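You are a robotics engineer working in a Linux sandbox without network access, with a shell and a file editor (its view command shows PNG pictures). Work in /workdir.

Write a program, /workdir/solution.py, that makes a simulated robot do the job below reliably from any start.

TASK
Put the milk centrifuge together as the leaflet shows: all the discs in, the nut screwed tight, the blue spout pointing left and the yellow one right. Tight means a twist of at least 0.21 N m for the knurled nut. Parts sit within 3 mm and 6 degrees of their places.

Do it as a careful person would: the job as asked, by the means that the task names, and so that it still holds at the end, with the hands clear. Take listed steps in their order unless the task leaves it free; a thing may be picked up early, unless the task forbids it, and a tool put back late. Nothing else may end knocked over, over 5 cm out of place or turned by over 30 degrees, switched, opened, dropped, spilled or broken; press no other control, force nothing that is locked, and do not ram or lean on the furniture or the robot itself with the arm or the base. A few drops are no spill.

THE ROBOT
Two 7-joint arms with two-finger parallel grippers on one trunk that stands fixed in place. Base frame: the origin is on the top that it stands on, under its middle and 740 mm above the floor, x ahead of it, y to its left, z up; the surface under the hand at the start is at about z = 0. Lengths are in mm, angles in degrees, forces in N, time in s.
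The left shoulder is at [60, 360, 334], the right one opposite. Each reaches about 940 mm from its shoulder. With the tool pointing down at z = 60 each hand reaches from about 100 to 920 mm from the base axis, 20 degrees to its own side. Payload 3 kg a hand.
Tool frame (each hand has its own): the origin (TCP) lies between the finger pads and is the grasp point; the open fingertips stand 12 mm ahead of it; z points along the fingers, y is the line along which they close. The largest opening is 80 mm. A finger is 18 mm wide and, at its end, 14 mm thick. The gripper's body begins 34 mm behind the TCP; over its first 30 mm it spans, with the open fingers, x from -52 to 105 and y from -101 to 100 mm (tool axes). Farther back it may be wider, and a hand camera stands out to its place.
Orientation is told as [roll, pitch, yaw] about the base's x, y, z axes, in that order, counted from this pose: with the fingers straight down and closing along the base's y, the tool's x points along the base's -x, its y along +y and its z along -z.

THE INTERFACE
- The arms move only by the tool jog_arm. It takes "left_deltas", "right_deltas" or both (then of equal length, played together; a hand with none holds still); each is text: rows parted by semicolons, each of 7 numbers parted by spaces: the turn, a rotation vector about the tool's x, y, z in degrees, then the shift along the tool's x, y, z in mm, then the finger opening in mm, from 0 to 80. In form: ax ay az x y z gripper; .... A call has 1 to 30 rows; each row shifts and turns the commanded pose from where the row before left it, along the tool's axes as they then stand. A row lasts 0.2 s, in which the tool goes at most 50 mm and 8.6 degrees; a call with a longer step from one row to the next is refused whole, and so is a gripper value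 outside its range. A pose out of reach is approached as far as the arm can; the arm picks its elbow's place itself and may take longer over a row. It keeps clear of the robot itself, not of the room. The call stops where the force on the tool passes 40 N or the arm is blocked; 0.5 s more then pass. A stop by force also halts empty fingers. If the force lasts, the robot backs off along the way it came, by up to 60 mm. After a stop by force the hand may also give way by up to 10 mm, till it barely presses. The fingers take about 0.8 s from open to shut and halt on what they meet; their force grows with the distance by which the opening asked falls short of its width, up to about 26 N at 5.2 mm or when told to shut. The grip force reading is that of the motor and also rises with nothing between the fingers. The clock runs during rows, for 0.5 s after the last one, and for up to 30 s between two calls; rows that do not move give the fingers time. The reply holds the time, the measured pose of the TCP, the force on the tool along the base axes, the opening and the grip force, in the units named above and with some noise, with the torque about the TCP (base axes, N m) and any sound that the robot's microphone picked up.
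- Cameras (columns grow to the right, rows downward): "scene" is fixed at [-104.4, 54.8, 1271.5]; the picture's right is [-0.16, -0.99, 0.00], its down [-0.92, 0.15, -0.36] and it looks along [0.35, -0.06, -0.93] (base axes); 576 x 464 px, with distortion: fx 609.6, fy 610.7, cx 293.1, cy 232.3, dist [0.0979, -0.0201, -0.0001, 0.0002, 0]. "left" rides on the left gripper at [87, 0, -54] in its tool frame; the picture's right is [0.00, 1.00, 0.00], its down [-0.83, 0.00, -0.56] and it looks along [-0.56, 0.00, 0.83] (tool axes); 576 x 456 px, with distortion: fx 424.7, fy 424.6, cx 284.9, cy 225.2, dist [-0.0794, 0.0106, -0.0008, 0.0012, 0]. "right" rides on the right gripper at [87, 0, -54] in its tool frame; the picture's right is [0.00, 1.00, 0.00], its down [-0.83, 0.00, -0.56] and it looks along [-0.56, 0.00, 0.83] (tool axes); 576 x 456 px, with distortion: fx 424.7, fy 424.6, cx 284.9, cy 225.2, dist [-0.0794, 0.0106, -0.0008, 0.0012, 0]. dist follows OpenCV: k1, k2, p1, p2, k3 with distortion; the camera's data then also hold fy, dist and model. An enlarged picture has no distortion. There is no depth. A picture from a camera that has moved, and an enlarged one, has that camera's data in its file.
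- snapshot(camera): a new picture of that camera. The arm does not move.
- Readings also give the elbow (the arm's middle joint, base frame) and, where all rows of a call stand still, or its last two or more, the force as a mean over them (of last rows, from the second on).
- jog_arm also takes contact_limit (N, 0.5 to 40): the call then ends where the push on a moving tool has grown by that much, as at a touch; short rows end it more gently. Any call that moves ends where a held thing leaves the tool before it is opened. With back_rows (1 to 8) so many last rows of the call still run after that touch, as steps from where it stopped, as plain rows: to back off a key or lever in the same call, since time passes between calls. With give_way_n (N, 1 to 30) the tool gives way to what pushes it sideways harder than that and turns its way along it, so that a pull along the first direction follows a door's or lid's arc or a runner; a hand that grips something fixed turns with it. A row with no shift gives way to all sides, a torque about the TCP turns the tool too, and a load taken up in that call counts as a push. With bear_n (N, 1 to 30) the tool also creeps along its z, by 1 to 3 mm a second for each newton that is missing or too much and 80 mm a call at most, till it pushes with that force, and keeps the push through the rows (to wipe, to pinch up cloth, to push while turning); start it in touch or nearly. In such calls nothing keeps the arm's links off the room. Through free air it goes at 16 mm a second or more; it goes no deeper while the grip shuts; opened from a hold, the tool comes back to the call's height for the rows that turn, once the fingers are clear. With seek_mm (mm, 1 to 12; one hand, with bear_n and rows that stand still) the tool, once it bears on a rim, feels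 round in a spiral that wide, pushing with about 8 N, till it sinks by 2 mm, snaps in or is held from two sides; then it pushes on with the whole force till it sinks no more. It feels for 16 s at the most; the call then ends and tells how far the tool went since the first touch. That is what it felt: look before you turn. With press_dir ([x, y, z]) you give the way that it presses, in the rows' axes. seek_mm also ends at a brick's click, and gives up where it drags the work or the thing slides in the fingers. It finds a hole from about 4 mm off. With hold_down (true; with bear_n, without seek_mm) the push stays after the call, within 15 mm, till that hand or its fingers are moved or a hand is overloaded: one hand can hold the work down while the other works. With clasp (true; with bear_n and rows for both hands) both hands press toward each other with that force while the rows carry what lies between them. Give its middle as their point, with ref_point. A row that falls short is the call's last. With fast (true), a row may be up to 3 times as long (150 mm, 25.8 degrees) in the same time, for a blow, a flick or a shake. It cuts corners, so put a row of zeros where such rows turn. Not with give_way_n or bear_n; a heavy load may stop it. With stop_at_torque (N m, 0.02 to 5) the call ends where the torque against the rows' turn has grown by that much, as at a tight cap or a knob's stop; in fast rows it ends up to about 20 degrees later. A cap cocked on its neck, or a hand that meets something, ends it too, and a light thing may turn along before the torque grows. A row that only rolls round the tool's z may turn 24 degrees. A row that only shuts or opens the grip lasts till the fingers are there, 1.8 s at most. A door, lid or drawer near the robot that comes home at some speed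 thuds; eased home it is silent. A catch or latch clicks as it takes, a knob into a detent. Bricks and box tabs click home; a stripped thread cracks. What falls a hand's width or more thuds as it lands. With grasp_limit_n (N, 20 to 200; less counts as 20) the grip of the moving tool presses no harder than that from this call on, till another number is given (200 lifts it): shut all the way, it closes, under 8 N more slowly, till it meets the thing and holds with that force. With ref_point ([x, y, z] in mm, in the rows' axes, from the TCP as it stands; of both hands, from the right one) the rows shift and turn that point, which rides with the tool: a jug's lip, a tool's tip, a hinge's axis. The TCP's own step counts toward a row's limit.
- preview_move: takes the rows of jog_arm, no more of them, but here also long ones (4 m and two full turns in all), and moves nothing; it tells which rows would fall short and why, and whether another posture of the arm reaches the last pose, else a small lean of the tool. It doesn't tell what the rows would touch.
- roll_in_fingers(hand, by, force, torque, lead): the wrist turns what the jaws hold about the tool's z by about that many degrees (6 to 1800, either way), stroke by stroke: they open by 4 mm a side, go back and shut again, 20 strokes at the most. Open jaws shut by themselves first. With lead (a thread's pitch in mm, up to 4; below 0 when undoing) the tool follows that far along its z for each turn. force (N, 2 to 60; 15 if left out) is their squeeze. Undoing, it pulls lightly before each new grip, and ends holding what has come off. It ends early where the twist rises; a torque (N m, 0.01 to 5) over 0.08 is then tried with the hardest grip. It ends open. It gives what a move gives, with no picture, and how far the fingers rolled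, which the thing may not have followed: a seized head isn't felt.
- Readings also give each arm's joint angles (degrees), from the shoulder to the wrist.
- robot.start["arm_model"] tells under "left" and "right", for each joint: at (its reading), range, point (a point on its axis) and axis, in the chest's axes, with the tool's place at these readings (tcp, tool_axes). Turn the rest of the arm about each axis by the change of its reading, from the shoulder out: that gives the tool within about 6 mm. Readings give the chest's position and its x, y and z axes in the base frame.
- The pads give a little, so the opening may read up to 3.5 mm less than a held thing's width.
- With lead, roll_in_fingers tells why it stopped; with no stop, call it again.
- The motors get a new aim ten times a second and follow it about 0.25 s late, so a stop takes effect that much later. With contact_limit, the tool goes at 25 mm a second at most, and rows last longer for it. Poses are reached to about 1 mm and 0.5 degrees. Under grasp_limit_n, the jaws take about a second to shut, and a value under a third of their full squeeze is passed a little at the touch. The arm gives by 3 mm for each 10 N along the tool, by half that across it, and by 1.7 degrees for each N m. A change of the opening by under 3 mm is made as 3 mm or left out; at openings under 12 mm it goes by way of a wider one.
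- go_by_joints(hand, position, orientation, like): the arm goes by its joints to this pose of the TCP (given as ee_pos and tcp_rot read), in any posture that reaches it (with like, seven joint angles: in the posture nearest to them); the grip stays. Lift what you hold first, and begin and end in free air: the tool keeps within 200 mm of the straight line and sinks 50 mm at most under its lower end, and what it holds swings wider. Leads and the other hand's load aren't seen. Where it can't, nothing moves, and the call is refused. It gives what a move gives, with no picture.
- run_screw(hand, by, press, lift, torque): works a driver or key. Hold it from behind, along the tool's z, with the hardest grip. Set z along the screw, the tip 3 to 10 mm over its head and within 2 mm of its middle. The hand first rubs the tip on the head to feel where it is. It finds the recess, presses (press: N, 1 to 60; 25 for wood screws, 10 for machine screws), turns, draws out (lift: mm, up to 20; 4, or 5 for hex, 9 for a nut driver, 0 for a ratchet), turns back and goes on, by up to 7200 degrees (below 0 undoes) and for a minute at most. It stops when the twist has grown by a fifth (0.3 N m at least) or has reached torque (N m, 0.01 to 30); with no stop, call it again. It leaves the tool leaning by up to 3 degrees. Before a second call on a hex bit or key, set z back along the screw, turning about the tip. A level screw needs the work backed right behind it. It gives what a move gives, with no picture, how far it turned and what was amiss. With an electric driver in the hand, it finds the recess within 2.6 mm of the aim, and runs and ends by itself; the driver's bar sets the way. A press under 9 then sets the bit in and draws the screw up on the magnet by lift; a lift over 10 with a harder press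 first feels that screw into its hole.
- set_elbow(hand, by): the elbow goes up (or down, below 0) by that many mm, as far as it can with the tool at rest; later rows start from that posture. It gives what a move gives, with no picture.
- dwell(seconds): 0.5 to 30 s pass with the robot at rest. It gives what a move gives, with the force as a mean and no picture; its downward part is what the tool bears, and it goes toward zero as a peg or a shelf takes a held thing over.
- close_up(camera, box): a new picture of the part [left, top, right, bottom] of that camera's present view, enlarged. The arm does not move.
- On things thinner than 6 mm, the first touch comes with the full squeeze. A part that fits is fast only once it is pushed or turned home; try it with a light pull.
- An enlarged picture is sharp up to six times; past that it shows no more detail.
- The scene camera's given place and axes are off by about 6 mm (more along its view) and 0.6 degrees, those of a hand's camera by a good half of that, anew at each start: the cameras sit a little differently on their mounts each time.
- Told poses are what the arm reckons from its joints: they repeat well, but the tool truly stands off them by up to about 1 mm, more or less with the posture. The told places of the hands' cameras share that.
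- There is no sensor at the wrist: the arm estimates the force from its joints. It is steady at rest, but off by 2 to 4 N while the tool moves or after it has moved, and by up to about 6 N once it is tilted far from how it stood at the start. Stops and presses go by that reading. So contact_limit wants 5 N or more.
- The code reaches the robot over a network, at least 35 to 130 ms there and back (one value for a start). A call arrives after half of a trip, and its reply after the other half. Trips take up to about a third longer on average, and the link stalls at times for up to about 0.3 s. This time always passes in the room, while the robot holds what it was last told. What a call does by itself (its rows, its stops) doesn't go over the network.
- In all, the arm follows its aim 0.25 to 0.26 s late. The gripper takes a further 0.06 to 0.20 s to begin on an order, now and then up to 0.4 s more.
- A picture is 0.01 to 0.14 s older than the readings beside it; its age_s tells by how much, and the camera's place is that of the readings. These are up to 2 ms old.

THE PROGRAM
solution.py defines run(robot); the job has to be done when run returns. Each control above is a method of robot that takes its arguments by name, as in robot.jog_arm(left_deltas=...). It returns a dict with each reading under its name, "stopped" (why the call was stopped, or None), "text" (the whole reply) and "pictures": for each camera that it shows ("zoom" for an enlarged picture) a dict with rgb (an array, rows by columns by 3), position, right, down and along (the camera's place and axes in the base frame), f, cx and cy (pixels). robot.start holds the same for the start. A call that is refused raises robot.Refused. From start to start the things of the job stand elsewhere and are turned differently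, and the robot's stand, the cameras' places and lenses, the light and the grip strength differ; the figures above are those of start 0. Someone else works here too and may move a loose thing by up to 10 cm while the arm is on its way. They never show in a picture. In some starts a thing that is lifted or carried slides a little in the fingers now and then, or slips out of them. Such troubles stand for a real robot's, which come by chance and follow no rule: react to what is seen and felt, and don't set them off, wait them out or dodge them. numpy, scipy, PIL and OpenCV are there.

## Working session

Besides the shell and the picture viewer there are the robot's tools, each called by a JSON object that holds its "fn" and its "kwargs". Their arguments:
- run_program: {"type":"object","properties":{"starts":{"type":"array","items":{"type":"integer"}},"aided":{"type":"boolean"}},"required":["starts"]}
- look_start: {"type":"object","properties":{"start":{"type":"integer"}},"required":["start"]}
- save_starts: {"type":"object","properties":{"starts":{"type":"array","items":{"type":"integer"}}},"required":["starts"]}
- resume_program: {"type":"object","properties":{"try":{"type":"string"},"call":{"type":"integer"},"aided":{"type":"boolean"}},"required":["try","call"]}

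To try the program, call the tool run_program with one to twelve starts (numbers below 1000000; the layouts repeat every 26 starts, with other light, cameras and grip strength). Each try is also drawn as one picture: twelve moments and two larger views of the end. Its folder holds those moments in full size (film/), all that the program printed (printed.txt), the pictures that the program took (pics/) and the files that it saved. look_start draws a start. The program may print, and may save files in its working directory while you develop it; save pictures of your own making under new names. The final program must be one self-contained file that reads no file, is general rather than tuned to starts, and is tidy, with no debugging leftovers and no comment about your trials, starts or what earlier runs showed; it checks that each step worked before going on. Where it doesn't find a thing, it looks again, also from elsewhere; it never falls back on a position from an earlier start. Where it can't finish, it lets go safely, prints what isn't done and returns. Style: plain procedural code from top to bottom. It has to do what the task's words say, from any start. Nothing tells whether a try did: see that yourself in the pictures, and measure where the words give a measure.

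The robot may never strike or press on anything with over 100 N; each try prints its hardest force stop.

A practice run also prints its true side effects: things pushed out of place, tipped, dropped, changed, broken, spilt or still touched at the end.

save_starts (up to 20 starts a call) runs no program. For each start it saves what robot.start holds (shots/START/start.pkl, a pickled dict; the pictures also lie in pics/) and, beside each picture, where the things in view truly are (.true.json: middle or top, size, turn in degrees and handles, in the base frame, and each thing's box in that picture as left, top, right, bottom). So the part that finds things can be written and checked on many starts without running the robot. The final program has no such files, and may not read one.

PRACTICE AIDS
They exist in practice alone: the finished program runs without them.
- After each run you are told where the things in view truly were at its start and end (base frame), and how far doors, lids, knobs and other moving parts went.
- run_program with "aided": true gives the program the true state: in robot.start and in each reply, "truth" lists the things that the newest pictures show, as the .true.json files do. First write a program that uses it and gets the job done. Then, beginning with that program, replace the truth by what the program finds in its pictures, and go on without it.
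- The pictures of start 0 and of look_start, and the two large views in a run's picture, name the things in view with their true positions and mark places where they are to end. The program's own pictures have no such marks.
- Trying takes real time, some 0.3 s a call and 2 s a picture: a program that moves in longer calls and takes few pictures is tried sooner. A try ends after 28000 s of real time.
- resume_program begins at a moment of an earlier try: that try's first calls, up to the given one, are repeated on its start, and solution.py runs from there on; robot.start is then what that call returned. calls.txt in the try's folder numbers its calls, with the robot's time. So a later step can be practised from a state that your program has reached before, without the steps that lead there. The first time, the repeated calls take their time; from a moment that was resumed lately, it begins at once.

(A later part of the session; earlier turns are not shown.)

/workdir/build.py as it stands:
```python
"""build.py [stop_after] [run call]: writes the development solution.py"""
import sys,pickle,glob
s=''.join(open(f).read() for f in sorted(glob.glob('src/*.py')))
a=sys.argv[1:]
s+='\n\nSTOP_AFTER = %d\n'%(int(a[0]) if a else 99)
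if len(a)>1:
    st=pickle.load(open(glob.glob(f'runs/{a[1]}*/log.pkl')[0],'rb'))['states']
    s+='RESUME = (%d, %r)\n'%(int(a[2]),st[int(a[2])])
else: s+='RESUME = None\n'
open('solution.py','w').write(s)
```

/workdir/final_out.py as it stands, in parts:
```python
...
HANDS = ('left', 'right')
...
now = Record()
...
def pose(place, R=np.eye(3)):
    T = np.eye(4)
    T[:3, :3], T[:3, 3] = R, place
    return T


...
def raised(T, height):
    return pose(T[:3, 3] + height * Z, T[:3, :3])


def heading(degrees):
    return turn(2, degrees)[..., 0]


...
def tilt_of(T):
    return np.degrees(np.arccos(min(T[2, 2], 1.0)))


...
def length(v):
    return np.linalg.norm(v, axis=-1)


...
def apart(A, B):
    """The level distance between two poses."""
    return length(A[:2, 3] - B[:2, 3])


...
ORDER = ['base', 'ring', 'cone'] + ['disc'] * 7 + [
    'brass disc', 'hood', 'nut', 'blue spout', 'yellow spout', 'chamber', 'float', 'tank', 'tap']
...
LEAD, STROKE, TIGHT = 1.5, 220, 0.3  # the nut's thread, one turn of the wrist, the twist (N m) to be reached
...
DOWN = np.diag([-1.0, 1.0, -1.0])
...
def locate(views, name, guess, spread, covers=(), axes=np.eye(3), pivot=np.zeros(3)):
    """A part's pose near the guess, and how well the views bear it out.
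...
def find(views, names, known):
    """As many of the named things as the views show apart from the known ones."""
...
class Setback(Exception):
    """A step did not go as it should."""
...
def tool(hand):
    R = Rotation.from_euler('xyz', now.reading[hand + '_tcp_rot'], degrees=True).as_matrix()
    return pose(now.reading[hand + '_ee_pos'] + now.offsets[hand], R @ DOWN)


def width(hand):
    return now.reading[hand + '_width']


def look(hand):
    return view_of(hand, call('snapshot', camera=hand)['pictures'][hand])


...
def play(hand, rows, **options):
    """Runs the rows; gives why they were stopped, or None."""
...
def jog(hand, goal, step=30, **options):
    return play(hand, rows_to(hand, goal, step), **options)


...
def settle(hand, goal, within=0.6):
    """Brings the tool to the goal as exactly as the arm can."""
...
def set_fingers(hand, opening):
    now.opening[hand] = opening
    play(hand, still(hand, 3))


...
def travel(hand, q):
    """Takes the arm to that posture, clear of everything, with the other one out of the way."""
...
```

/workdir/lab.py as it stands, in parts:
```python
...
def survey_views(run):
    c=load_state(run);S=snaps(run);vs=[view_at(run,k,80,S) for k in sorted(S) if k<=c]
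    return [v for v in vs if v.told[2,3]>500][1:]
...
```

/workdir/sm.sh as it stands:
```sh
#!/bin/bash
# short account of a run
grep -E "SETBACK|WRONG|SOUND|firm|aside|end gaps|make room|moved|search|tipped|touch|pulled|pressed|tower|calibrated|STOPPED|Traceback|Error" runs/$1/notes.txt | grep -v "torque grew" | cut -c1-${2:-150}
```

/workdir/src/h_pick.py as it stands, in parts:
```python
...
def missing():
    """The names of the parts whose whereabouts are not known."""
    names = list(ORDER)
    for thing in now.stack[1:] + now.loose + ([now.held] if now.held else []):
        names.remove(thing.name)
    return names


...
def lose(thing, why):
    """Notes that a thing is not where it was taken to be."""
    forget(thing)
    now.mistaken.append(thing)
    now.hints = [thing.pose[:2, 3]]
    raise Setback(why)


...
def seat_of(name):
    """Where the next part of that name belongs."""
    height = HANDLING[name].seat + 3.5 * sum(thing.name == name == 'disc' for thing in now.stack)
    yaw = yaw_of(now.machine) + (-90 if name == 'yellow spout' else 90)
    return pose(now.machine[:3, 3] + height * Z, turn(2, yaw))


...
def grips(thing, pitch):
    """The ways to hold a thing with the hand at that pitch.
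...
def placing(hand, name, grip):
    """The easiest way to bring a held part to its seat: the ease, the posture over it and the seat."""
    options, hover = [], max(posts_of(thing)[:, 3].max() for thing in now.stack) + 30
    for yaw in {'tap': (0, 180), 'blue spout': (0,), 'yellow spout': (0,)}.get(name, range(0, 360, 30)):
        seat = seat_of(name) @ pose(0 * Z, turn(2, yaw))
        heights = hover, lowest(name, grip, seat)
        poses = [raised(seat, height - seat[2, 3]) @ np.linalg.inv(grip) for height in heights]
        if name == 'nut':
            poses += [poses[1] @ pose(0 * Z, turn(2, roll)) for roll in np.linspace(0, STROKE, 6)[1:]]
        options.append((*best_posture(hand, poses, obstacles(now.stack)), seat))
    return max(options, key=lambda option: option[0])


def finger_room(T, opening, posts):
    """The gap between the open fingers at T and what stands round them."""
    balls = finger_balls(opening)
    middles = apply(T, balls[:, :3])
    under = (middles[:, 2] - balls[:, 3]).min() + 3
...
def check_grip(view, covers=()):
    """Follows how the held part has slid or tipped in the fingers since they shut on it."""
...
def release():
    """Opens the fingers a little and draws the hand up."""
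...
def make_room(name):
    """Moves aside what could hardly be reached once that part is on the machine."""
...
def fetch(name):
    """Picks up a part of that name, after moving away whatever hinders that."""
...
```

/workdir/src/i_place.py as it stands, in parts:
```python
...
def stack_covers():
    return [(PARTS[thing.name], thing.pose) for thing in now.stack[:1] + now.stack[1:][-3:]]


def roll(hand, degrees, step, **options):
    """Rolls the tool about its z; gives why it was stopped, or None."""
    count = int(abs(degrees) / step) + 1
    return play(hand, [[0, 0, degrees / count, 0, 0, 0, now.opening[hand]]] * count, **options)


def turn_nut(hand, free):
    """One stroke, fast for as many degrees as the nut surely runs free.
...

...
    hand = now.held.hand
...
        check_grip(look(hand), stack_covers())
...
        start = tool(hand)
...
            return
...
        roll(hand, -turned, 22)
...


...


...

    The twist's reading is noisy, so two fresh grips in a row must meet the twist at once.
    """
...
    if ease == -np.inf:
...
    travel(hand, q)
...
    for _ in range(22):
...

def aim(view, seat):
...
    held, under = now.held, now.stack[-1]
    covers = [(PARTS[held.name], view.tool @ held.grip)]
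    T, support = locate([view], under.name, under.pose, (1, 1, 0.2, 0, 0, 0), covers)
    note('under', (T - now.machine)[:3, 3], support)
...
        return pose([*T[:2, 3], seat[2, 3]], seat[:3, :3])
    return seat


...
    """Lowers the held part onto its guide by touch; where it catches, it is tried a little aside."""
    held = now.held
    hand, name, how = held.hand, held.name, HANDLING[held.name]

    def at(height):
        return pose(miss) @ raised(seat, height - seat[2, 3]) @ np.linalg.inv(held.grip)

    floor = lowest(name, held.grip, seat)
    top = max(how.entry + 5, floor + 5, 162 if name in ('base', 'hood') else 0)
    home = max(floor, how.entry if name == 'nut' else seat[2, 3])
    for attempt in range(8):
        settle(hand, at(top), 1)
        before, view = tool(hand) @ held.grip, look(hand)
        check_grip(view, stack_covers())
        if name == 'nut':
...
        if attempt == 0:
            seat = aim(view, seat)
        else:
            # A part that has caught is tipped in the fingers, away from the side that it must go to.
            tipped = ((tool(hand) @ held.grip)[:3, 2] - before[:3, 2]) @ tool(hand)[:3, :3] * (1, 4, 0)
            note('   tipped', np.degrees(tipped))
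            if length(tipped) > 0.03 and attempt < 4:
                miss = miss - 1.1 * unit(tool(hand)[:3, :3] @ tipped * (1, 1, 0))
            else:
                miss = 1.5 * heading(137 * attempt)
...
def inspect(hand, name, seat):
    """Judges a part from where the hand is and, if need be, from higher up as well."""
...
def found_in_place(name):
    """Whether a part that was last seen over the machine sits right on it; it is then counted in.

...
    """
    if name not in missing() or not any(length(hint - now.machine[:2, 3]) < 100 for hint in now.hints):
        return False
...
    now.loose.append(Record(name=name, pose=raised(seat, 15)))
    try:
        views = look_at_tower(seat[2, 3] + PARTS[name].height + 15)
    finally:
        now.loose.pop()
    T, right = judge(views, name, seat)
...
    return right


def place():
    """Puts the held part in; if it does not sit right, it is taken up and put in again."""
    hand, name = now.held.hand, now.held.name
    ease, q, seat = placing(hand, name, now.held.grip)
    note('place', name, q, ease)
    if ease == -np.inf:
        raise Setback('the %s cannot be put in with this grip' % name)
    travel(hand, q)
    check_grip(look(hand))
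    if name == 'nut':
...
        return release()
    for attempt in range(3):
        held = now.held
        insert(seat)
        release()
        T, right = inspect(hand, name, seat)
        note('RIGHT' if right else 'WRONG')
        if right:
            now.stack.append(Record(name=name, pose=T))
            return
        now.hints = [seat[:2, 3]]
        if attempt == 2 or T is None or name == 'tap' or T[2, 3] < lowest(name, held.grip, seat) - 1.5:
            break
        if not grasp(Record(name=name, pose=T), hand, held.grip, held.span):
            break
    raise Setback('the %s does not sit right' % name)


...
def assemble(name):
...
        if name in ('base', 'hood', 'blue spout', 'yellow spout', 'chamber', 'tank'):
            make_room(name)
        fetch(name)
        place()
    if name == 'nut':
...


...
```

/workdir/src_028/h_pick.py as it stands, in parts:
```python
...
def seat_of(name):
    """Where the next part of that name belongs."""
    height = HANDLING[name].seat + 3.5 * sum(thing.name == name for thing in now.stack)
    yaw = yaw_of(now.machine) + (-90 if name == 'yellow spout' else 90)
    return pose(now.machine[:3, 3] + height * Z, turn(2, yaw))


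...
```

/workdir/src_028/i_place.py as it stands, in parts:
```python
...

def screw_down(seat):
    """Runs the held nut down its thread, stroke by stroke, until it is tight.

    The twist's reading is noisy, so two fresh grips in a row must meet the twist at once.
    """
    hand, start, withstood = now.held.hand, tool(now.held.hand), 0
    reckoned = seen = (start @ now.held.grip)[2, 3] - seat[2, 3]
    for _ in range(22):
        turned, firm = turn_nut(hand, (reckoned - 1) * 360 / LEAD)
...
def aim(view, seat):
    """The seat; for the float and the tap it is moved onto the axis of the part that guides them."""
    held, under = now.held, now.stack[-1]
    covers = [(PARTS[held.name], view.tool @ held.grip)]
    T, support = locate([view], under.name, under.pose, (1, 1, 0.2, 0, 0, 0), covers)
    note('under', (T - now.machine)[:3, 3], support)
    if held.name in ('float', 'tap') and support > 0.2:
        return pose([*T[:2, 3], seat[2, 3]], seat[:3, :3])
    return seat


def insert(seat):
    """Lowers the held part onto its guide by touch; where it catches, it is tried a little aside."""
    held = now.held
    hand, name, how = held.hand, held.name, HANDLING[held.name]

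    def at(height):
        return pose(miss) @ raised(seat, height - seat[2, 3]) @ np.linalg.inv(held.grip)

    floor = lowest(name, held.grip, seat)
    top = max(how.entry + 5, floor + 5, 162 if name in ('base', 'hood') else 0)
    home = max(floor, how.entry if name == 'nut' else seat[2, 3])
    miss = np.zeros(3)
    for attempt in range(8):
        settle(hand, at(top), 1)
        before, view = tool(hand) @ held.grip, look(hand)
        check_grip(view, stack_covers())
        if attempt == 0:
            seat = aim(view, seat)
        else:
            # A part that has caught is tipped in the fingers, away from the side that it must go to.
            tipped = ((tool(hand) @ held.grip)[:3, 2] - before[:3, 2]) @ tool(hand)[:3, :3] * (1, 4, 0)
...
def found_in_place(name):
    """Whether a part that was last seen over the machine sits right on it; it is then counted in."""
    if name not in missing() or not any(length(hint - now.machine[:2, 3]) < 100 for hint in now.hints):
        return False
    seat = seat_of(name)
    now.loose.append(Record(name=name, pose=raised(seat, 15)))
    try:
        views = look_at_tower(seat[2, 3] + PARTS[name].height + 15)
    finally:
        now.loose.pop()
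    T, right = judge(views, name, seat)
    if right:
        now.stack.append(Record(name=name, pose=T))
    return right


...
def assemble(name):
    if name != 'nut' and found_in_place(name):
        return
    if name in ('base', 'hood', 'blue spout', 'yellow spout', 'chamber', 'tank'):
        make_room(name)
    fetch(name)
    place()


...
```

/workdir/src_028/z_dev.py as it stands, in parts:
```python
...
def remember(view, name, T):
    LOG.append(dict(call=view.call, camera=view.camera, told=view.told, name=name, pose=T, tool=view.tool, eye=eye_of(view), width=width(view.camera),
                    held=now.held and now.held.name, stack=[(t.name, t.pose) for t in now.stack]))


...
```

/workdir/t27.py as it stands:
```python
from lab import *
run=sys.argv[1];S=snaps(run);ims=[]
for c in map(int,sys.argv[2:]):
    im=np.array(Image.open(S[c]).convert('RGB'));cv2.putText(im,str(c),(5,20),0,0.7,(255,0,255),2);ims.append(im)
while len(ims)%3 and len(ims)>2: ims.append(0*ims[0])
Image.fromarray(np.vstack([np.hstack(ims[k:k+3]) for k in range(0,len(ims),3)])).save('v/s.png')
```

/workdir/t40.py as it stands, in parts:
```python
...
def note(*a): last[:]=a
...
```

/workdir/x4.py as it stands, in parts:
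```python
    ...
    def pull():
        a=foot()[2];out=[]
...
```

{"fn": "resume_program", "kwargs": {"try": "025_start0", "call": 446}}

```text
start 0: the program ran to its end; ended at 579 s after 24 calls; force stops 0; side effects: skimmer nut is still touched; picture: runs/030_start0/film.png
truly, at the start (base frame, mm): bowl base middle [509.0, 10.0, 28.0], turned 114.0 degrees; rubber ring middle [609.0, 452.0, 4.0], turned 42.0 degrees; feed cone middle [534.0, 328.0, 24.0], turned -1.0 degrees; cone disc middle [215.0, 288.0, 7.0], turned 165.0 degrees; cone disc middle [299.0, 231.0, 25.0], turned -90.0 degrees; cone disc middle [299.0, 149.0, 25.0], turned -90.0 degrees; cone disc middle [259.0, 22.0, 11.0], turned 141.0 degrees; cone disc middle [381.0, 313.0, 25.0], turned -90.0 degrees; cone disc middle [381.0, 231.0, 25.0], turned -90.0 degrees; cone disc middle [381.0, 149.0, 25.0], turned -90.0 degrees; brass top disc middle [397.0, -3.0, 11.0], turned -42.0 degrees; bowl hood middle [558.0, 218.0, 26.0], turned -132.0 degrees; skim milk spout middle [207.0, -313.0, 26.0], turned -69.0 degrees; cream spout middle [205.0, -540.0, 19.0], turned -143.0 degrees; float chamber middle [445.0, -184.0, 21.0], turned -143.0 degrees; red float middle [616.0, -504.0, 8.0], turned 138.0 degrees
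truly, at the end (base frame, mm): bowl base middle [310.0, -100.0, 110.0], turned 90.0 degrees; rubber ring middle [310.0, -100.0, 92.0], turned -11.0 degrees; bowl hood middle [310.0, -100.0, 122.0], turned 168.0 degrees; skim milk spout middle [207.0, -313.0, 26.0], turned -69.0 degrees; cream spout middle [205.0, -540.0, 19.0], turned -143.0 degrees; red float middle [616.0, -504.0, 8.0], turned 138.0 degrees; milk bowl middle [476.0, -425.0, 36.0], turned -85.0 degrees; tap plug middle [605.0, -368.0, 41.0], turned 60.0 degrees; knurled nut middle [310.0, -100.0, 164.0], turned 15.0 degrees; draining board middle [340.0, 190.0, 18.0], turned -90.0 degrees; tap holder middle [545.0, -300.0, 11.0], turned -90.0 degrees; leaflet middle [689.0, -114.0, 133.0], turned -90.0 degrees
low [1.5 0.6 9.5] 0.5 seen [1.  0.6 8.3] t0.3 0.50
None 452|563|10    lower stopped in row 3 (right hand): the force on the tool changed 3.50

 turned 0 [1.5 0.6 9.5] 0.5 9.5/-2.9 11.4/-0.7 12.5/-1.3 13.5/-1.2 seen [ 0.6  0.1 12.5] t0.2 0.51
low [1.3 0.4 9.8] 0.5 seen [1.  0.3 8.2] t0.4 0.50
 turned 30 [ 1.2 -0.1  9.7] 2.7 9.7/1.0 9.7/-1.7 9.7/-4.6 9.7/-7.3 9.7/-9.9 seen [0.8 0.1 7.9] t0.4 0.45
```

```bash
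cd /workdir; python3 - <<'E'
p='src/i_place.py';s=open(p).read()
a=s.index("def screw_down(");b=s.index("def aim(")
s=s[:a]+'''def start_thread(seat):
    """Turns the held nut onto the spindle until it withstands a light pull."""
    hand = now.held.hand
    for attempt in range(now.retries, now.retries + 3):
        insert(seat, 0.5 * (attempt > 1) * heading(137 * attempt))
        check_grip(look(hand), stack_covers())
        check_nut_level()
        turned, _ = turn_nut(hand, STROKE)
        start = tool(hand)
        play(hand, [[0, 0, 0, 0, 0, -1, 0]] * 5)
        note('pulled', (tool(hand) - start)[2, 3], now.reading[hand + '_force'])
        if tool(hand)[2, 3] < start[2, 3] + 2:
            play(hand, [[0, 0, 0, 0, 0, 1, 0]] * 4)
            return
        jog(hand, raised(start, 12), 3)
        roll(hand, -turned, 22)
    raise Setback('the nut does not take the thread')


def check_nut_level():
    if tilt_of(DOWN @ now.held.grip[:3, :3]) > 4:
        raise Setback('the nut has tipped in the fingers')


def tighten_nut():
    """Runs the nut down its thread, stroke by stroke, until it is tight.

    The twist's reading is noisy, so two fresh grips in a row must meet the twist at once.
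    """
    nut, withstood = now.stack[-1], 0
    hold, span, _ = next(grips(nut, 0))
    ease, q, seat, hand = max([(*placing(hand, 'nut', np.linalg.inv(hold)), hand) for hand in HANDS],
                              key=lambda option: option[0] + 20 * (apart(tool(option[3]), nut.pose) < 150))
    if ease == -np.inf:
        raise Setback('no hand can turn the nut')
    travel(hand, q)
    set_fingers(hand, span + 10)
    reckoned = nut.pose[2, 3] - seat[2, 3]
    for _ in range(22):
        view, guess = look(hand), raised(seat, max(reckoned, 0))
        T, support = locate([view], 'nut', guess, (1, 1, 1.5, 0, 0, 0), stack_covers()[:-1])
        note('nut', T[:3, 3] - seat[:3, 3], support, reckoned)
        remember(view, 'nut', T)
        seen = max((T if support > 0.15 else guess)[2, 3] - seat[2, 3], 0)
        nut.pose, reckoned = raised(seat, seen), seen if seen > 1.3 else reckoned
        settle(hand, nut.pose @ hold, 0.8)
        set_fingers(hand, 0)
        if abs(width(hand) - span) > 6:
            set_fingers(hand, span + 10)
            lose(now.stack.pop(), 'the nut is not on the spindle')
        turned, firm = turn_nut(hand, (reckoned - 1) * 360 / LEAD)
        set_fingers(hand, span + 10)
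        reckoned -= LEAD * turned / 360
        withstood = withstood + 1 if firm and turned < 45 and seen < 2 else 0
        if withstood == 2 or reckoned < -1.7:
            if withstood < 2:
                print('The fingers slip on the seated nut: it is as tight as the hardest grip makes it.')
            nut.pose = seat
            jog(hand, raised(tool(hand), 65), 10)
            return
        roll(hand, -turned, 22)
    raise Setback('the nut does not get tight')


'''+s[b:]
s=s.replace('''"""The seat; for the float and the tap it is moved onto the axis of the part that guides them."""''','''"""The seat; for the nut, the float and the tap it is moved onto the axis of the part below."""''')
s=s.replace("if held.name in ('float', 'tap') and support > 0.2:","if held.name in ('nut', 'float', 'tap') and support > 0.2:")
s=s.replace("def insert(seat):","def insert(seat, miss=0 * Z):").replace("    miss = np.zeros(3)\n","")
s=s.replace("""        check_grip(view, stack_covers())
        if attempt == 0:
""","""        check_grip(view, stack_covers())
        if name == 'nut':
            check_nut_level()
        if attempt == 0:
""")
s=s.replace("""    for attempt in range(3):
        held = now.held
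        insert(seat)
        if name == 'nut':
            screw_down(seat)
            T, right = seat, True
        else:
            release()
            T, right = inspect(hand, name, seat)
""","""    if name == 'nut':
        start_thread(seat)
        now.stack.append(Record(name=name, pose=raised(seat, 8)))
        return release()
    for attempt in range(3):
        held = now.held
        insert(seat)
        release()
        T, right = inspect(hand, name, seat)
""")
s=s.replace("""    if name != 'nut' and found_in_place(name):
        return
    if name in ('base', 'hood', 'blue spout', 'yellow spout', 'chamber', 'tank'):
        make_room(name)
    fetch(name)
    place()
""","""    threaded = name == now.stack[-1].name == 'nut'
    if not threaded and not found_in_place(name):
        if name in ('base', 'hood', 'blue spout', 'yellow spout', 'chamber', 'tank'):
            make_room(name)
        fetch(name)
        place()
    if name == 'nut':
        tighten_nut()
""")
s=s.replace('''    """Whether a part that was last seen over the machine sits right on it; it is then counted in."""''','''    """Whether a part that was last seen over the machine sits right on it; it is then counted in.

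    If it lies askew there, it is counted as a loose thing.
    """''')
s=s.replace("""    seat = seat_of(name)
    now.loose.append(Record(name=name, pose=raised(seat, 15)))""","""    seat = raised(seat_of(name), 9 if name == 'nut' else 0)
    now.loose.append(Record(name=name, pose=raised(seat, 15)))""")
s=s.replace("""    if right:
        now.stack.append(Record(name=name, pose=T))
    return right
""","""    if T is not None:
        (now.stack if right else now.loose).append(Record(name=name, pose=T))
    return right
""")
open(p,'w').write(s)
p='src/h_pick.py';s=open(p).read()
s=s.replace("3.5 * sum(thing.name == name for thing in now.stack)","3.5 * sum(thing.name == name == 'disc' for thing in now.stack)")
open(p,'w').write(s)
E
python3 final.py; python3 -m pyflakes final_out.py 2>&1 | head; python3 build.py; sed -i 's/touch|pressed/touch|pulled|pressed/' sm.sh; ls runs/025_start13 2>/dev/null; grep -n "float" runs/024_start13/notes.txt | tail -25 | cut -c1-170
```

```text
1794 lines
python3.13: No module named pyflakes
419:667|912|1371 ===== float
421:670|918|1377    review float 0.42 1.99
422:670|918|1377 plan float right [ 30.6   8.8   0.3 154.1  -0.2  17.1   1. ] pitch 0 span 50 98.80 45.92
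423:674|923|1381 measured float [ 411.3 -149.4   -0. ] [-0.5  0.2 -0. ] tilt 0.19 0.60
425:676|924|1382 measured float [ 411.2 -149.9   -0.5] [-0.1 -0.4 -0.5] tilt 0.09 0.58
431:686|934|1395 in hand float same 0.57 slid 0.58 [-0.2  0.   0.1] [-0.1 -0.   0. ] 47.70
432:686|934|1395 place float [ 34.8 -11.8  20.6 146.    5.4  45.2  -9. ] 55.27
436:689|939|1400 ===== float
437:691|941|1403 search [384.4 -93.5] ['float'] [('float', array([357.1, -97.6,   0. ]), 0.41)]
439:694|955|1421    review float 0.44 0.39
440:694|955|1421 plan float right [-54.   45.8  68.6 161.3  -2.2   3.7  86. ] pitch 42 span 50 -180.72 -15.40
441:701|967|1431 measured float [357.2 -96.7   0.3] [0.  0.8 0.3] tilt 0.35 0.63
443:703|969|1433 measured float [357.3 -97.   -0.2] [ 0.1 -0.3 -0.3] tilt 0.60 0.52
449:713|980|1445 in hand float same 0.49 slid 0.49 [ 0.  -0.   0.1] [ 0.2  0.2 -0. ] 47.90
450:713|980|1445 aside float [ 280.  -220.2    0. ] 30.00 67.27
454:720|992|1464 in hand float same 0.48 slid 0.52 [ 0.2 -0.1  0.2] [ 0.4  0.8 -0. ] 47.90
457:731|1010|1482    review float 0.38 0.42
458:731|1010|1482 plan float left [ 66.2  33.    3.  111.2  -2.8  35.8  -4. ] pitch 0 span 50 96.43 57.93
459:735|1016|1486 measured float [ 281.4 -220.     0.2] [0.7 0.2 0.2] tilt 0.26 0.59
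461:737|1017|1488 measured float [ 281.3 -219.8   -0.4] [-0.1  0.4 -0.4] tilt 0.22 0.58
467:745|1025|1498 in hand float same 0.58 slid 0.58 [-0.2 -0.   0.1] [ 0.1 -0.1 -0. ] 47.90
468:745|1025|1498 place float [ 57.7 -10.9  -2.5 145.7  -1.   45.6 -19. ] 55.06
469:749|1030|1505 in hand float same 0.54 slid 0.55 [-0.3  0.   0.2] [-0.1 -0.1  0. ] 47.90
470:751|1031|1507 in hand float same 0.57 slid 0.57 [ 0. -0. -0.] [ 0.  0. -0.] 47.90
474:759|1041|1521 seated float [ 1.  -1.2  0.8] tilt 0.31 yaw 0.00 0.50
```

```bash
cd /workdir; cat > t45.py <<'E'
from lab import *
for run in sys.argv[1:]:
    vs=survey_views(run);old=now.loose;now.loose=find(vs,ORDER,[])
    d=max(min(length((t.pose-o.pose)[:3,3]) for o in old if o.name==t.name) for t in now.loose)
    print(run,missing(),'max diff %.1f'%d,sorted((round(float(t.score),2),t.name) for t in now.loose)[:2],'nut',[round(float(t.score),2) for t in now.loose+old if t.name=='nut'],flush=True)
E
(OMP_NUM_THREADS=1 python3 t45.py 025_start0 025_start15 025_start19 025_start18 > /tmp/a.txt 2>&1 & OMP_NUM_THREADS=1 python3 t45.py 025_start2 025_start4 025_start5 024_start7 > /tmp/b.txt 2>&1; wait); cat /tmp/a.txt /tmp/b.txt; df -h /workdir | tail -1; du -sh runs
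```

```text
025_start0 [] max diff 0.2 [(0.39, 'tank'), (0.41, 'cone')] nut [0.44, 0.44]
025_start15 [] max diff 3.4 [(0.32, 'float'), (0.32, 'tank')] nut [0.38, 0.37]
025_start19 [] max diff 4.5 [(0.33, 'base'), (0.34, 'cone')] nut [0.4, 0.4]
025_start18 [] max diff 0.3 [(0.28, 'base'), (0.28, 'tap')] nut [0.41, 0.4]
025_start2 [] max diff 1.5 [(0.3, 'float'), (0.34, 'base')] nut [0.37, 0.35]
025_start4 [] max diff 0.2 [(0.36, 'float'), (0.38, 'blue spout')] nut [0.4, 0.39]
025_start5 [] max diff 2.4 [(0.36, 'tap'), (0.4, 'base')] nut [0.5, 0.44]
024_start7 [] max diff 2.4 [(0.39, 'base'), (0.39, 'cone')] nut [0.45, 0.41]
/dev/vda        252G  4.0G   78G   5% /
2.4G	runs
```

```bash
cd /workdir; python3 build.py; python3 -c "import ast;ast.parse(open('solution.py').read())"; tail -4 solution.py
```

```text
STOP_AFTER = 99
RESUME = None
```

{"fn": "run_program", "kwargs": {"starts": [0,15,19,6]}}

```text
start 0: the program ran to its end; ended at 1020 s after 793 calls; force stops 0; side effects: none; picture: runs/031_start0/film.png
truly, at the start (base frame, mm): bowl base middle [509.0, 10.0, 28.0], turned 114.0 degrees; rubber ring middle [609.0, 452.0, 4.0], turned 42.0 degrees; feed cone middle [534.0, 328.0, 24.0], turned -1.0 degrees; cone disc middle [215.0, 288.0, 7.0], turned 165.0 degrees; cone disc middle [299.0, 231.0, 25.0], turned -90.0 degrees; cone disc middle [299.0, 149.0, 25.0], turned -90.0 degrees; cone disc middle [259.0, 22.0, 11.0], turned 141.0 degrees; cone disc middle [381.0, 313.0, 25.0], turned -90.0 degrees; cone disc middle [381.0, 231.0, 25.0], turned -90.0 degrees; cone disc middle [381.0, 149.0, 25.0], turned -90.0 degrees; brass top disc middle [397.0, -3.0, 11.0], turned -42.0 degrees; bowl hood middle [558.0, 218.0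, 26.0], turned -132.0 degrees; skim milk spout middle [207.0, -313.0, 26.0], turned -69.0 degrees; cream spout middle [205.0, -540.0, 19.0], turned -143.0 degrees; float chamber middle [445.0, -184.0, 21.0], turned -143.0 degrees; red float middle [616.0, -504.0, 8.0], turned 138.0 degrees
truly, at the end (base frame, mm): bowl hood middle [311.0, -100.0, 122.0], turned 167.0 degrees; skim milk spout middle [310.0, -71.0, 98.0], turned -90.0 degrees; cream spout middle [309.0, -128.0, 137.0], turned -93.0 degrees; float chamber middle [310.0, -101.0, 171.0], turned -143.0 degrees; milk bowl middle [310.0, -100.0, 222.0], turned -55.0 degrees; tap plug middle [311.0, -100.0, 237.0], turned 90.0 degrees
missing []
The centrifuge is put together.

start 15: the program ran to its end; ended at 1160 s after 907 calls; force stops 0; side effects: none; picture: runs/031_start15/film.png
truly, at the start (base frame, mm): bowl base middle [494.0, -168.0, 28.0], turned 103.0 degrees; rubber ring middle [459.0, 442.0, 4.0], turned -74.0 degrees; feed cone middle [537.0, 240.0, 24.0], turned -114.0 degrees; cone disc middle [229.0, 335.0, 7.0], turned -146.0 degrees; cone disc middle [211.0, 189.0, 7.0], turned 56.0 degrees; cone disc middle [299.0, 149.0, 25.0], turned -90.0 degrees; cone disc middle [299.0, 67.0, 25.0], turned -90.0 degrees; cone disc middle [381.0, 313.0, 25.0], turned -90.0 degrees; cone disc middle [381.0, 231.0, 25.0], turned -90.0 degrees; cone disc middle [381.0, 149.0, 25.0], turned -90.0 degrees; brass top disc middle [381.0, 67.0, 29.0], turned -90.0 degrees; bowl hood middle [662.0, 246.0, 26.0], turned 26.0 degrees; skim milk spout middle [193.0, -244.0, 26.0], turned 26.0 degrees; cream spout middle [181.0, -550.0, 19.0], turned 56.0 degrees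; float chamber middle [697.0, -433.0, 21.0], turned 29.0 degrees; tap plug middle [558.0, -14.0, 41.0], turned -70.0 degrees
truly, at the end (base frame, mm): bowl hood middle [311.0, -100.0, 122.0], turned -35.0 degrees; skim milk spout middle [310.0, -72.0, 98.0], turned -90.0 degrees; cream spout middle [311.0, -127.0, 137.0], turned -89.0 degrees; milk bowl middle [311.0, -99.0, 222.0], turned -36.0 degrees; tap plug middle [311.0, -100.0, 237.0], turned -90.0 degrees
missing []
Setback: the ring does not come up.
Setback: the yellow spout does not come up.
Setback: the right arm finds no way.
Setback: the yellow spout does not come up.
The centrifuge is put together.

start 19: the program ran to its end; ended at 644 s after 476 calls; force stops 0; side effects: none; picture: runs/031_start19/film.png
truly, at the start (base frame, mm): bowl base middle [546.0, 81.0, 28.0], turned -103.0 degrees; rubber ring middle [639.0, 324.0, 4.0], turned 11.0 degrees; feed cone middle [639.0, 146.0, 24.0], turned -87.0 degrees; cone disc middle [219.0, 272.0, 7.0], turned -18.0 degrees; cone disc middle [352.0, 235.0, 25.0], turned -90.0 degrees; cone disc middle [352.0, 153.0, 25.0], turned -90.0 degrees; cone disc middle [352.0, 71.0, 25.0], turned -90.0 degrees; cone disc middle [433.0, 318.0, 25.0], turned -90.0 degrees; cone disc middle [434.0, 236.0, 25.0], turned -90.0 degrees; cone disc middle [434.0, 154.0, 25.0], turned -90.0 degrees; brass top disc middle [434.0, 72.0, 29.0], turned -90.0 degrees; bowl hood middle [334.0, 436.0, 26.0], turned 180.0 degrees; skim milk spout middle [122.0, -191.0, 26.0], turned -11.0 degrees; cream spout middle [236.0, -428.0, 19.0], turned 175.0 degrees; float chamber middle [483.0, -58.0, 21.0], turned -6.0 degrees; red float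 middle [467.0, -625.0, 8.0], turned 81.0 degrees
truly, at the end (base frame, mm): bowl base middle [310.0, -100.0, 110.0], turned -134.0 degrees; rubber ring middle [310.0, -100.0, 92.0], turned -20.0 degrees; feed cone middle [311.0, -100.0, 116.0], turned -176.0 degrees; cone disc middle [310.0, -100.0, 120.0], turned 102.0 degrees; cone disc middle [445.0, 225.0, 28.0], turned -96.0 degrees; brass top disc middle [434.0, 72.0, 29.0], turned -90.0 degrees; bowl hood middle [334.0, 436.0, 26.0], turned 180.0 degrees; skim milk spout middle [122.0, -191.0, 26.0], turned -11.0 degrees; cream spout middle [236.0, -428.0, 19.0], turned 175.0 degrees; float chamber middle [483.0, -58.0, 21.0], turned -6.0 degrees; red float middle [467.0, -625.0, 8.0], turned 81.0 degrees; milk bowl middle [460.0, -430.0, 36.0], turned -90.0 degrees; tap plug middle [346.0, -326.0, 41.0], turned 168.0 degrees; knurled nut middle [532.0, -554.0, 7.0], turned -37.0 degrees
missing []
Setback: the disc does not come up.
Setback: the disc is not where it was.
Setback: the disc is not where it was.
Setback: something has been moved.
Setback: the disc is not where it was.
Setback: the disc is not where it was.
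Setback: something has been moved.
Setback: the disc is not where it was.
Not done: disc, brass disc, hood, nut, blue spout, yellow spout, chamber, float, tank, tap, pressing the tap home, centring the tank.

start 6: the program ran to its end; ended at 1021 s after 786 calls; force stops 0; side effects: none; picture: runs/031_start6/film.png
truly, at the start (base frame, mm): bowl base middle [560.0, 225.0, 28.0], turned 164.0 degrees; rubber ring middle [628.0, 561.0, 4.0], turned 160.0 degrees; feed cone middle [515.0, -28.0, 24.0], turned -148.0 degrees; cone disc middle [276.0, 360.0, 7.0], turned 59.0 degrees; cone disc middle [355.0, 284.0, 25.0], turned -85.0 degrees; cone disc middle [362.0, 203.0, 25.0], turned -85.0 degrees; cone disc middle [423.0, 454.0, 25.0], turned -85.0 degrees; cone disc middle [430.0, 373.0, 25.0], turned -85.0 degrees; cone disc middle [437.0, 291.0, 25.0], turned -85.0 degrees; brass top disc middle [444.0, 209.0, 29.0], turned -85.0 degrees; bowl hood middle [627.0, 334.0, 26.0], turned 27.0 degrees; skim milk spout middle [199.0, -81.0, 26.0], turned 175.0 degrees; cream spout middle [230.0, -283.0, 19.0], turned -171.0 degrees; float chamber middle [385.0, -119.0, 21.0], turned -84.0 degrees; red float middle [462.0, -437.0, 8.0], turned 5.0 degrees; milk bowl middle [460.0, -294.0, 36.0], turned -88.0 degrees
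truly, at the end (base frame, mm): skim milk spout middle [309.0, 79.0, 98.0], turned -90.0 degrees; cream spout middle [310.0, 22.0, 137.0], turned -87.0 degrees; float chamber middle [310.0, 51.0, 171.0], turned -83.0 degrees; milk bowl middle [310.0, 51.0, 222.0], turned -56.0 degrees; tap plug middle [311.0, 51.0, 237.0], turned 90.0 degrees
missing []
Setback: the base is not where it was.
missing ['base']
The centrifuge is put together.
```

```bash
cd /workdir; grep -n "SETBACK" runs/031_start19/notes.txt | head -1; awk '/does not come up/{f=1} f' runs/031_start19/notes.txt | head -60 | cut -c1-170; grep -B12 "does not come up" runs/031_start19/notes.txt | cut -c1-170
```

```text
120:178|241|393 SETBACK the disc does not come up
178|241|393 SETBACK the disc does not come up
179|243|394 ===== disc
181|245|397 search [432.5 235.3] ['disc'] [('disc', array([445.7, 227.1,   3.5]), 0.38)]
183|248|401    review disc 0.67 0.84
183|248|401    review disc 0.70 0.92
183|248|401    review disc 0.69 0.85
183|248|401    review disc 0.67 0.80
183|248|401    review chamber 0.49 0.23
183|248|401    review brass disc 0.51 0.49
183|248|401    review disc 0.46 2.40
183|248|401 plan disc left [ 26.    9.5   2.5 151.   -2.7  19.3  76. ] pitch 0 span 58 91.54 4.20
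187|252|405 measured disc [434.2 153.5  17.1] [-1.3 -0.3  1.3] tilt 0.20 0.48
187|252|405    level [433.8 153.2  17.9] 0.42
189|253|407 measured disc [433.7 153.4  16.9] [-0.1  0.2 -1.1] tilt 0.16 0.54
189|253|407    level [433.4 153.1  17.3] 0.45
193|258|410    lower  0.25
193|258|410 down [ 0.2 -0.2  0.3] [-0.3, 0.2, 0.7]
194|259|413 shut 55.00 38.40 [-0.3, 0.1, 0.9]
195|259|413 gripped [-0.2  0.2 11. ] [ 0.3  0.  -0.2] 0.57 free [-0.1  0.   0. ] [ 0. -0. -0.] 0.57
198|262|419 in hand disc same 0.56 slid 0.55 [-0.1 -0.   0.1] [-0.  -0.1  0. ] 55.00 of 0.57
198|262|419 place disc [ 33.8   7.6  27.8 131.7  -5.5  41.5  81. ] 55.04
202|267|425 in hand disc same 0.47 slid 0.48 [-0.1 -0.   0.1] [-0.1 -0.1  0. ] 55.00 of 0.57
204|268|427 in hand disc same 0.53 slid 0.53 [-0.1 -0.   0. ] [ 0.1 -0.1 -0. ] 55.00 of 0.57
204|268|427 under [ 0.7 -0.4 94.8] 0.51
209|274|435    lower  0.80
209|274|435 lowered [-0.1 -0.4 18.1] home 17.33 [-0.7, -0.2, 0.4]
213|278|440 seated disc [-0.1 -0.3 -0.8] tilt 0.06 yaw -0.00 0.55
213|278|440    level [-0.4 -0.4 -0.2] 0.52
213|278|440 RIGHT
213|278|440 ===== disc
215|281|444    review disc 0.69 0.33
215|281|444    review disc 0.63 0.31
215|281|444    review disc 0.66 0.10
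215|281|444    review hood 0.45 0.25
215|281|444    review disc 0.45 2.58
215|281|444 plan disc left [ 16.3   3.8  -9.5 160.4   0.9  15.3  36. ] pitch 0 span 58 84.36 3.81
219|285|448 measured disc [433.7 317.8  17.1] [-1.  -0.1  1.7] tilt 0.25 0.46
219|285|448    level [433.2 317.6  18. ] 0.41
221|286|450 measured disc [433.2 317.7  17.1] [-0.   0.1 -0.9] tilt 0.24 0.53
221|286|450    level [432.9 317.5  17.5] 0.46
225|290|454    lower  0.03
225|290|454 down [ 0.9 -0.3  0. ] [0.3, -0.8, 1.2]
226|292|457 shut 56.70 39.10 [0.2, -1.5, 1.2]
227|292|458 gripped [ 0.2  0.1 10.9] [-0.3 -0.2 -0.5] 0.52 free [-0.2  0.   0.1] [ 0.  -0.1 -0. ] 0.53
230|295|464 in hand disc same 0.56 slid 0.56 [-0.  -0.   0.1] [ 0.   0.1 -0. ] 56.70 of 0.53
230|295|464 place disc [ 31.7   7.8  29.9 131.6  -5.7  41.7  36. ] 54.68
234|299|473 in hand disc same 0.49 slid 0.49 [-0.1 -0.   0.1] [ 0.  0. -0.] 56.70 of 0.53
236|300|476 in hand disc same 0.51 slid 0.52 [-0.   0.   0.1] [-0.2  0.2  0. ] 56.70 of 0.53
236|300|476 under [-0.3 -0.3 98.3] 0.55
242|307|488    lower  0.10
242|307|488 lowered [ 0.  -0.5 14. ] home 13.90 [-0.5, -0.2, 0.1]
246|311|494 seated disc [ 0.7  0.4 -1. ] tilt 0.08 yaw 0.00 0.50
246|311|494    level [ 0.3  0.5 -0.2] 0.45
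246|311|494 RIGHT
246|311|494 ===== disc
251|320|506    review disc 0.71 1.54
251|320|506    review disc 0.61 2.39
251|320|507    review disc 0.66 1.35
251|320|507    review brass disc 0.53 1.28
251|320|507    review hood 0.48 2.70
165|227|377    review disc 0.71 0.44
165|227|377    review brass disc 0.55 1.18
165|227|377 plan disc left [  8.5   5.8   9.1 157.1  -3.6  16.8  66. ] pitch 0 span 58 90.47 4.13
169|232|380 measured disc [433.8 235.5  17.1] [-1.4 -0.4  1.2] tilt 0.15 0.48
169|232|380    level [433.4 235.1  17.9] 0.41
171|232|382 measured disc [433.4 235.3  17.2] [-0.   0.2 -0.7] tilt 0.18 0.54
171|232|382    level [433.2 235.1  17.5] 0.49
174|236|385    lower  0.90
174|236|385 down [0.5 0.3 0.9] [-0.6, 0.2, 0.3]
175|238|387 shut 55.00 38.30 [-0.6, 0.2, 0.4]
176|238|388 gripped [ 0.4  0.1 11.8] [ 0.   0.2 -0.4] 0.52 free [-0.1 -0.   0.1] [ 0.  -0.1  0. ] 0.53
178|241|393 STOPPED jog_arm stopped in row 3 (left hand): the held thing left the tool; the commanded pose is now the measured one
178|241|393 SETBACK the disc does not come up
```

```bash
cd /workdir; for s in 0 15 6; do echo == $s; ./sm.sh 031_start$s 140 | grep -v calibrated; done; awk '/===== nut/,/===== blue/' runs/031_start0/notes.txt | grep -E "under|lowered|pulled|nut \[" | cut -c1-100
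```

```text
== 0
446|561|1022 pulled 1.20 [-0.1, 4.5, -10.7]
517|676|1271    firm at 10.40 [0.14, 0.21, 0.23]
524|684|1339    firm at 7.60 [0.11, -0.08, 0.26]
548|719|1405 aside blue spout [580.  259.7   0. ] -150.00 86.61
753|965|1751 touch 8.30 [1.4, -2.0, 1.6]
754|966|1759 pressed [0.6 0.7 0.3] [-1.2, -4.5, 28.7] 0.00
758|972|1769 touch 0.30 [0.7, -0.9, 2.1]
768|987|1789 tower 4 [ -1.8  -0.5 186.1] 0.35 [array([-1.7, -0.5]), array([-2.1,  0.2]), array([-1.9, -0.7]), array([-1.4, -0.8])]
791|1017|1833 tower 4 [  0.1  -0.4 186. ] 0.35 [array([ 0.2, -0.5]), array([-0.1, -0. ]), array([-0.2, -0.8]), array([ 0.5, -0.7])]
== 15
89|154|253 STOPPED jog_arm stopped in row 3 (left hand): the held thing left the tool; the commanded pose is now the measured one
89|154|253 SETBACK the ring does not come up
92|158|259 search [460.2 408.9] ['ring'] [('ring', array([460.9, 440.3,   0. ]), 0.6)]
470|596|1039 pulled 0.10 [-3.9, 3.5, -11.5]
537|704|1228    firm at 200.00 [0.27, 0.07, -0.32]
544|714|1295    firm at 6.30 [0.26, -0.16, -0.43]
551|721|1361    firm at 12.40 [0.0, 0.33, -0.26]
572|751|1417 aside blue spout [580.  299.9  -0. ] -90.00 88.22
634|833|1512 STOPPED jog_arm stopped in row 6 (right hand): the held thing left the tool; the commanded pose is now the measured one
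634|833|1512 SETBACK the yellow spout does not come up
639|844|1520 search [ 128.7 -601.9] ['yellow spout'] [('yellow spout', array([ 161. , -572.8,    0. ]), 0.5)]
663|870|1554 SETBACK the right arm finds no way
663|870|1561 aside yellow spout [ 240.  -620.1    0. ] 150.00 71.37
689|916|1613 STOPPED jog_arm stopped in row 3 (right hand): the held thing left the tool; the commanded pose is now the measured one
689|916|1613 SETBACK the yellow spout does not come up
692|922|1618 search [ 273.1 -653.4] ['yellow spout'] [('yellow spout', array([ 271.7, -634.6,    0. ]), 0.46)]
857|1105|1914 touch 8.20 [0.6, -1.1, 1.2]
858|1106|1921 pressed [1.2 1.5 0.5] [-4.5, -3.1, 28.7] 0.00
861|1111|1929 touch 0.80 [0.1, -0.5, 1.1]
871|1126|1945 tower 4 [ -1.8   0.4 186.4] 0.26 [array([-1.9,  0.3]), array([-2.1,  1.1]), array([-2.2, -0.1]), array([-0.8, -0.1])]
895|1157|2000 tower 4 [  0.8   0.5 186.3] 0.27 [array([ 0.7, -0. ]), array([0.5, 1.2]), array([0.3, 0. ]), array([1.7, 0.1])]
== 6
46|100|158 SETBACK the base is not where it was
49|108|170 search [558.9 224.1] ['base'] [('base', array([531.3, 292.6,   0. ]), 0.56)]
466|601|1041 pulled 0.00 [6.4, 1.3, -12.6]
540|720|1267    firm at 2.30 [0.32, 0.15, 0.08]
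547|728|1333    firm at 3.90 [0.49, 0.04, -0.13]
744|964|1661 touch 7.40 [-1.3, 0.7, -0.3]
745|965|1671 pressed [ 0.2  1.5 -0.1] [-4.9, -6.6, 29.0] 0.00
748|970|1681 touch 0.20 [-2.0, -0.2, -0.6]
758|987|1702 tower 4 [ -0.1   1.3 186.1] 0.32 [array([-0.6,  1.3]), array([-0.3,  1.6]), array([-0.3,  0.7]), array([0.6, 1.1])]
782|1018|1754 tower 4 [  0.2   0.6 186.1] 0.32 [array([0.1, 0.4]), array([-0.1,  1. ]), array([0., 0.]), array([0.8, 0.5])]
422|537|980 measured nut [ 534.3 -556.9   -0.7] [ 0.2  1.  -0.7] tilt 0.37 0.47
424|538|982 measured nut [ 534.5 -557.2   -0.5] [ 0.3  0.2 -0.4] tilt 0.84 0.49
432|546|997 place nut [  45.6  -19.9    0.5  161.5    0.1   38.5 -119. ] 43.83
437|551|1007 under [ 0.9  0.1 95.5] 0.41
442|556|1014 lowered [0.  0.1 9.3] home 10.00 [0.5, -0.6, 1.5]
446|561|1022 pulled 1.20 [-0.1, 4.5, -10.7]
453|574|1033 nut [ 0.5 -0.3  7.8] 0.46 8.00
460|584|1046 nut [ 0.5 -0.5  6.4] 0.41 6.91
467|594|1058 nut [ 0.4 -0.1  5.6] 0.42 5.49
474|604|1070 nut [ 0.4 -0.2  4.4] 0.40 4.68
481|614|1084 nut [ 0.4 -0.2  3.8] 0.40 3.53
488|625|1097 nut [ 0.5 -0.2  2.8] 0.40 2.87
495|635|1111 nut [ 0.4 -0.   1.9] 0.41 1.90
502|645|1130 nut [ 0.5 -0.1  0.8] 0.41 1.01
508|660|1160 nut [ 0.4 -0.4  0.1] 0.37 0.15
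514|673|1225 nut [ 0.5 -0.3 -0.5] 0.39 -0.70
521|680|1309 nut [ 0.3 -0.1 -0.8] 0.39 -0.80
```

```bash
cd /workdir; sed -i 's/reckoned < -1.7/reckoned < -2.5/' src/i_place.py; awk '/does not come up/{f=1} f' runs/031_start19/notes.txt | grep -E "search|measured|level|plan|moved|SETBACK" | grep -v "place" | tail -32 | cut -c1-170; grep snapshot runs/031_start19/calls.txt | awk '$1>176{printf $1" "}'
```

```text
400|526|838 search [520.  379.5] ['disc'] []
400|526|838 SETBACK something has been moved
402|528|841 search [444.5 226.7] ['disc'] [('disc', array([444.3, 226.9,   5.8]), 0.39)]
406|537|852 plan disc left [ 18.6   9.5   4.  152.6  65.9  15.9  81. ] pitch 42 span 58 56.84 -0.45
413|548|862 measured disc [439.5 229.9   6.1] [-4.8  3.   0.3] tilt 24.51 0.11
413|548|862 SETBACK the disc is not where it was
416|552|868 search [444.3 226.9] ['disc'] [('disc', array([444.3, 226.8,   6. ]), 0.3)]
420|562|880 plan disc right [ 56.8  52.9   4.1  72.8 -17.5  68.7 -54. ] pitch 42 span 58 56.99 -0.53
424|568|886 measured disc [440.4 232.2   6.6] [-3.9  5.4  0.6] tilt 24.85 0.14
424|568|886 SETBACK the disc is not where it was
429|576|896 search [444.3 226.8] ['disc'] [('disc', array([316. , 459. ,   1.8]), 0.22)]
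431|579|900 moved? disc [316.  459.    1.8] [316.1 458.2   2. ] 0.07
433|580|902 search [316. 459.] ['disc'] []
435|582|906 search [446. 459.] ['disc'] []
437|584|909 search [316. 589.] ['disc'] []
439|586|913 search [186. 459.] ['disc'] []
441|588|916 search [316. 329.] ['disc'] []
444|592|922 search [ 250.  -580.5] ['disc'] []
446|596|927 search [ 520.  -580.5] ['disc'] []
448|599|931 search [ 250.  -340.5] ['disc'] []
450|602|936 search [ 520.  -340.5] ['disc'] []
452|604|939 search [ 250.  -100.5] ['disc'] []
454|607|944 search [ 520.  -100.5] ['disc'] []
457|612|951 search [250.  139.5] ['disc'] []
459|614|955 search [520.  139.5] ['disc'] []
461|617|959 search [250.  379.5] ['disc'] []
463|620|963 search [520.  379.5] ['disc'] []
463|620|963 SETBACK something has been moved
465|622|966 search [444.3 226.8] ['disc'] [('disc', array([444.4, 227.1,   5.9]), 0.39)]
469|632|978 plan disc right [ 56.7  53.4   4.4  71.9 -17.9  69.7 -54. ] pitch 42 span 58 59.15 -0.35
473|638|985 measured disc [439.8 230.8   6.3] [-4.6  3.8  0.4] tilt 25.33 0.12
473|638|985 SETBACK the disc is not where it was
181 183 187 189 195 198 202 204 213 215 219 221 227 230 234 236 246 251 255 257 265 268 271 273 280 283 287 289 294 297 299 301 309 311 316 318 323 326 329 333 341 343 347 352 356 363 366 368 370 372 374 376 378 381 383 385 387 389 391 394 396 398 400 402 406 413 416 420 424 429 431 433 435 437 439 441 444 446 448 450 452 454 457 459 461 463 465 469 473 
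```

```bash
cd /workdir; python3 t27.py 031_start19 181 183 406 413 424 473
```

```text
(no output)
```

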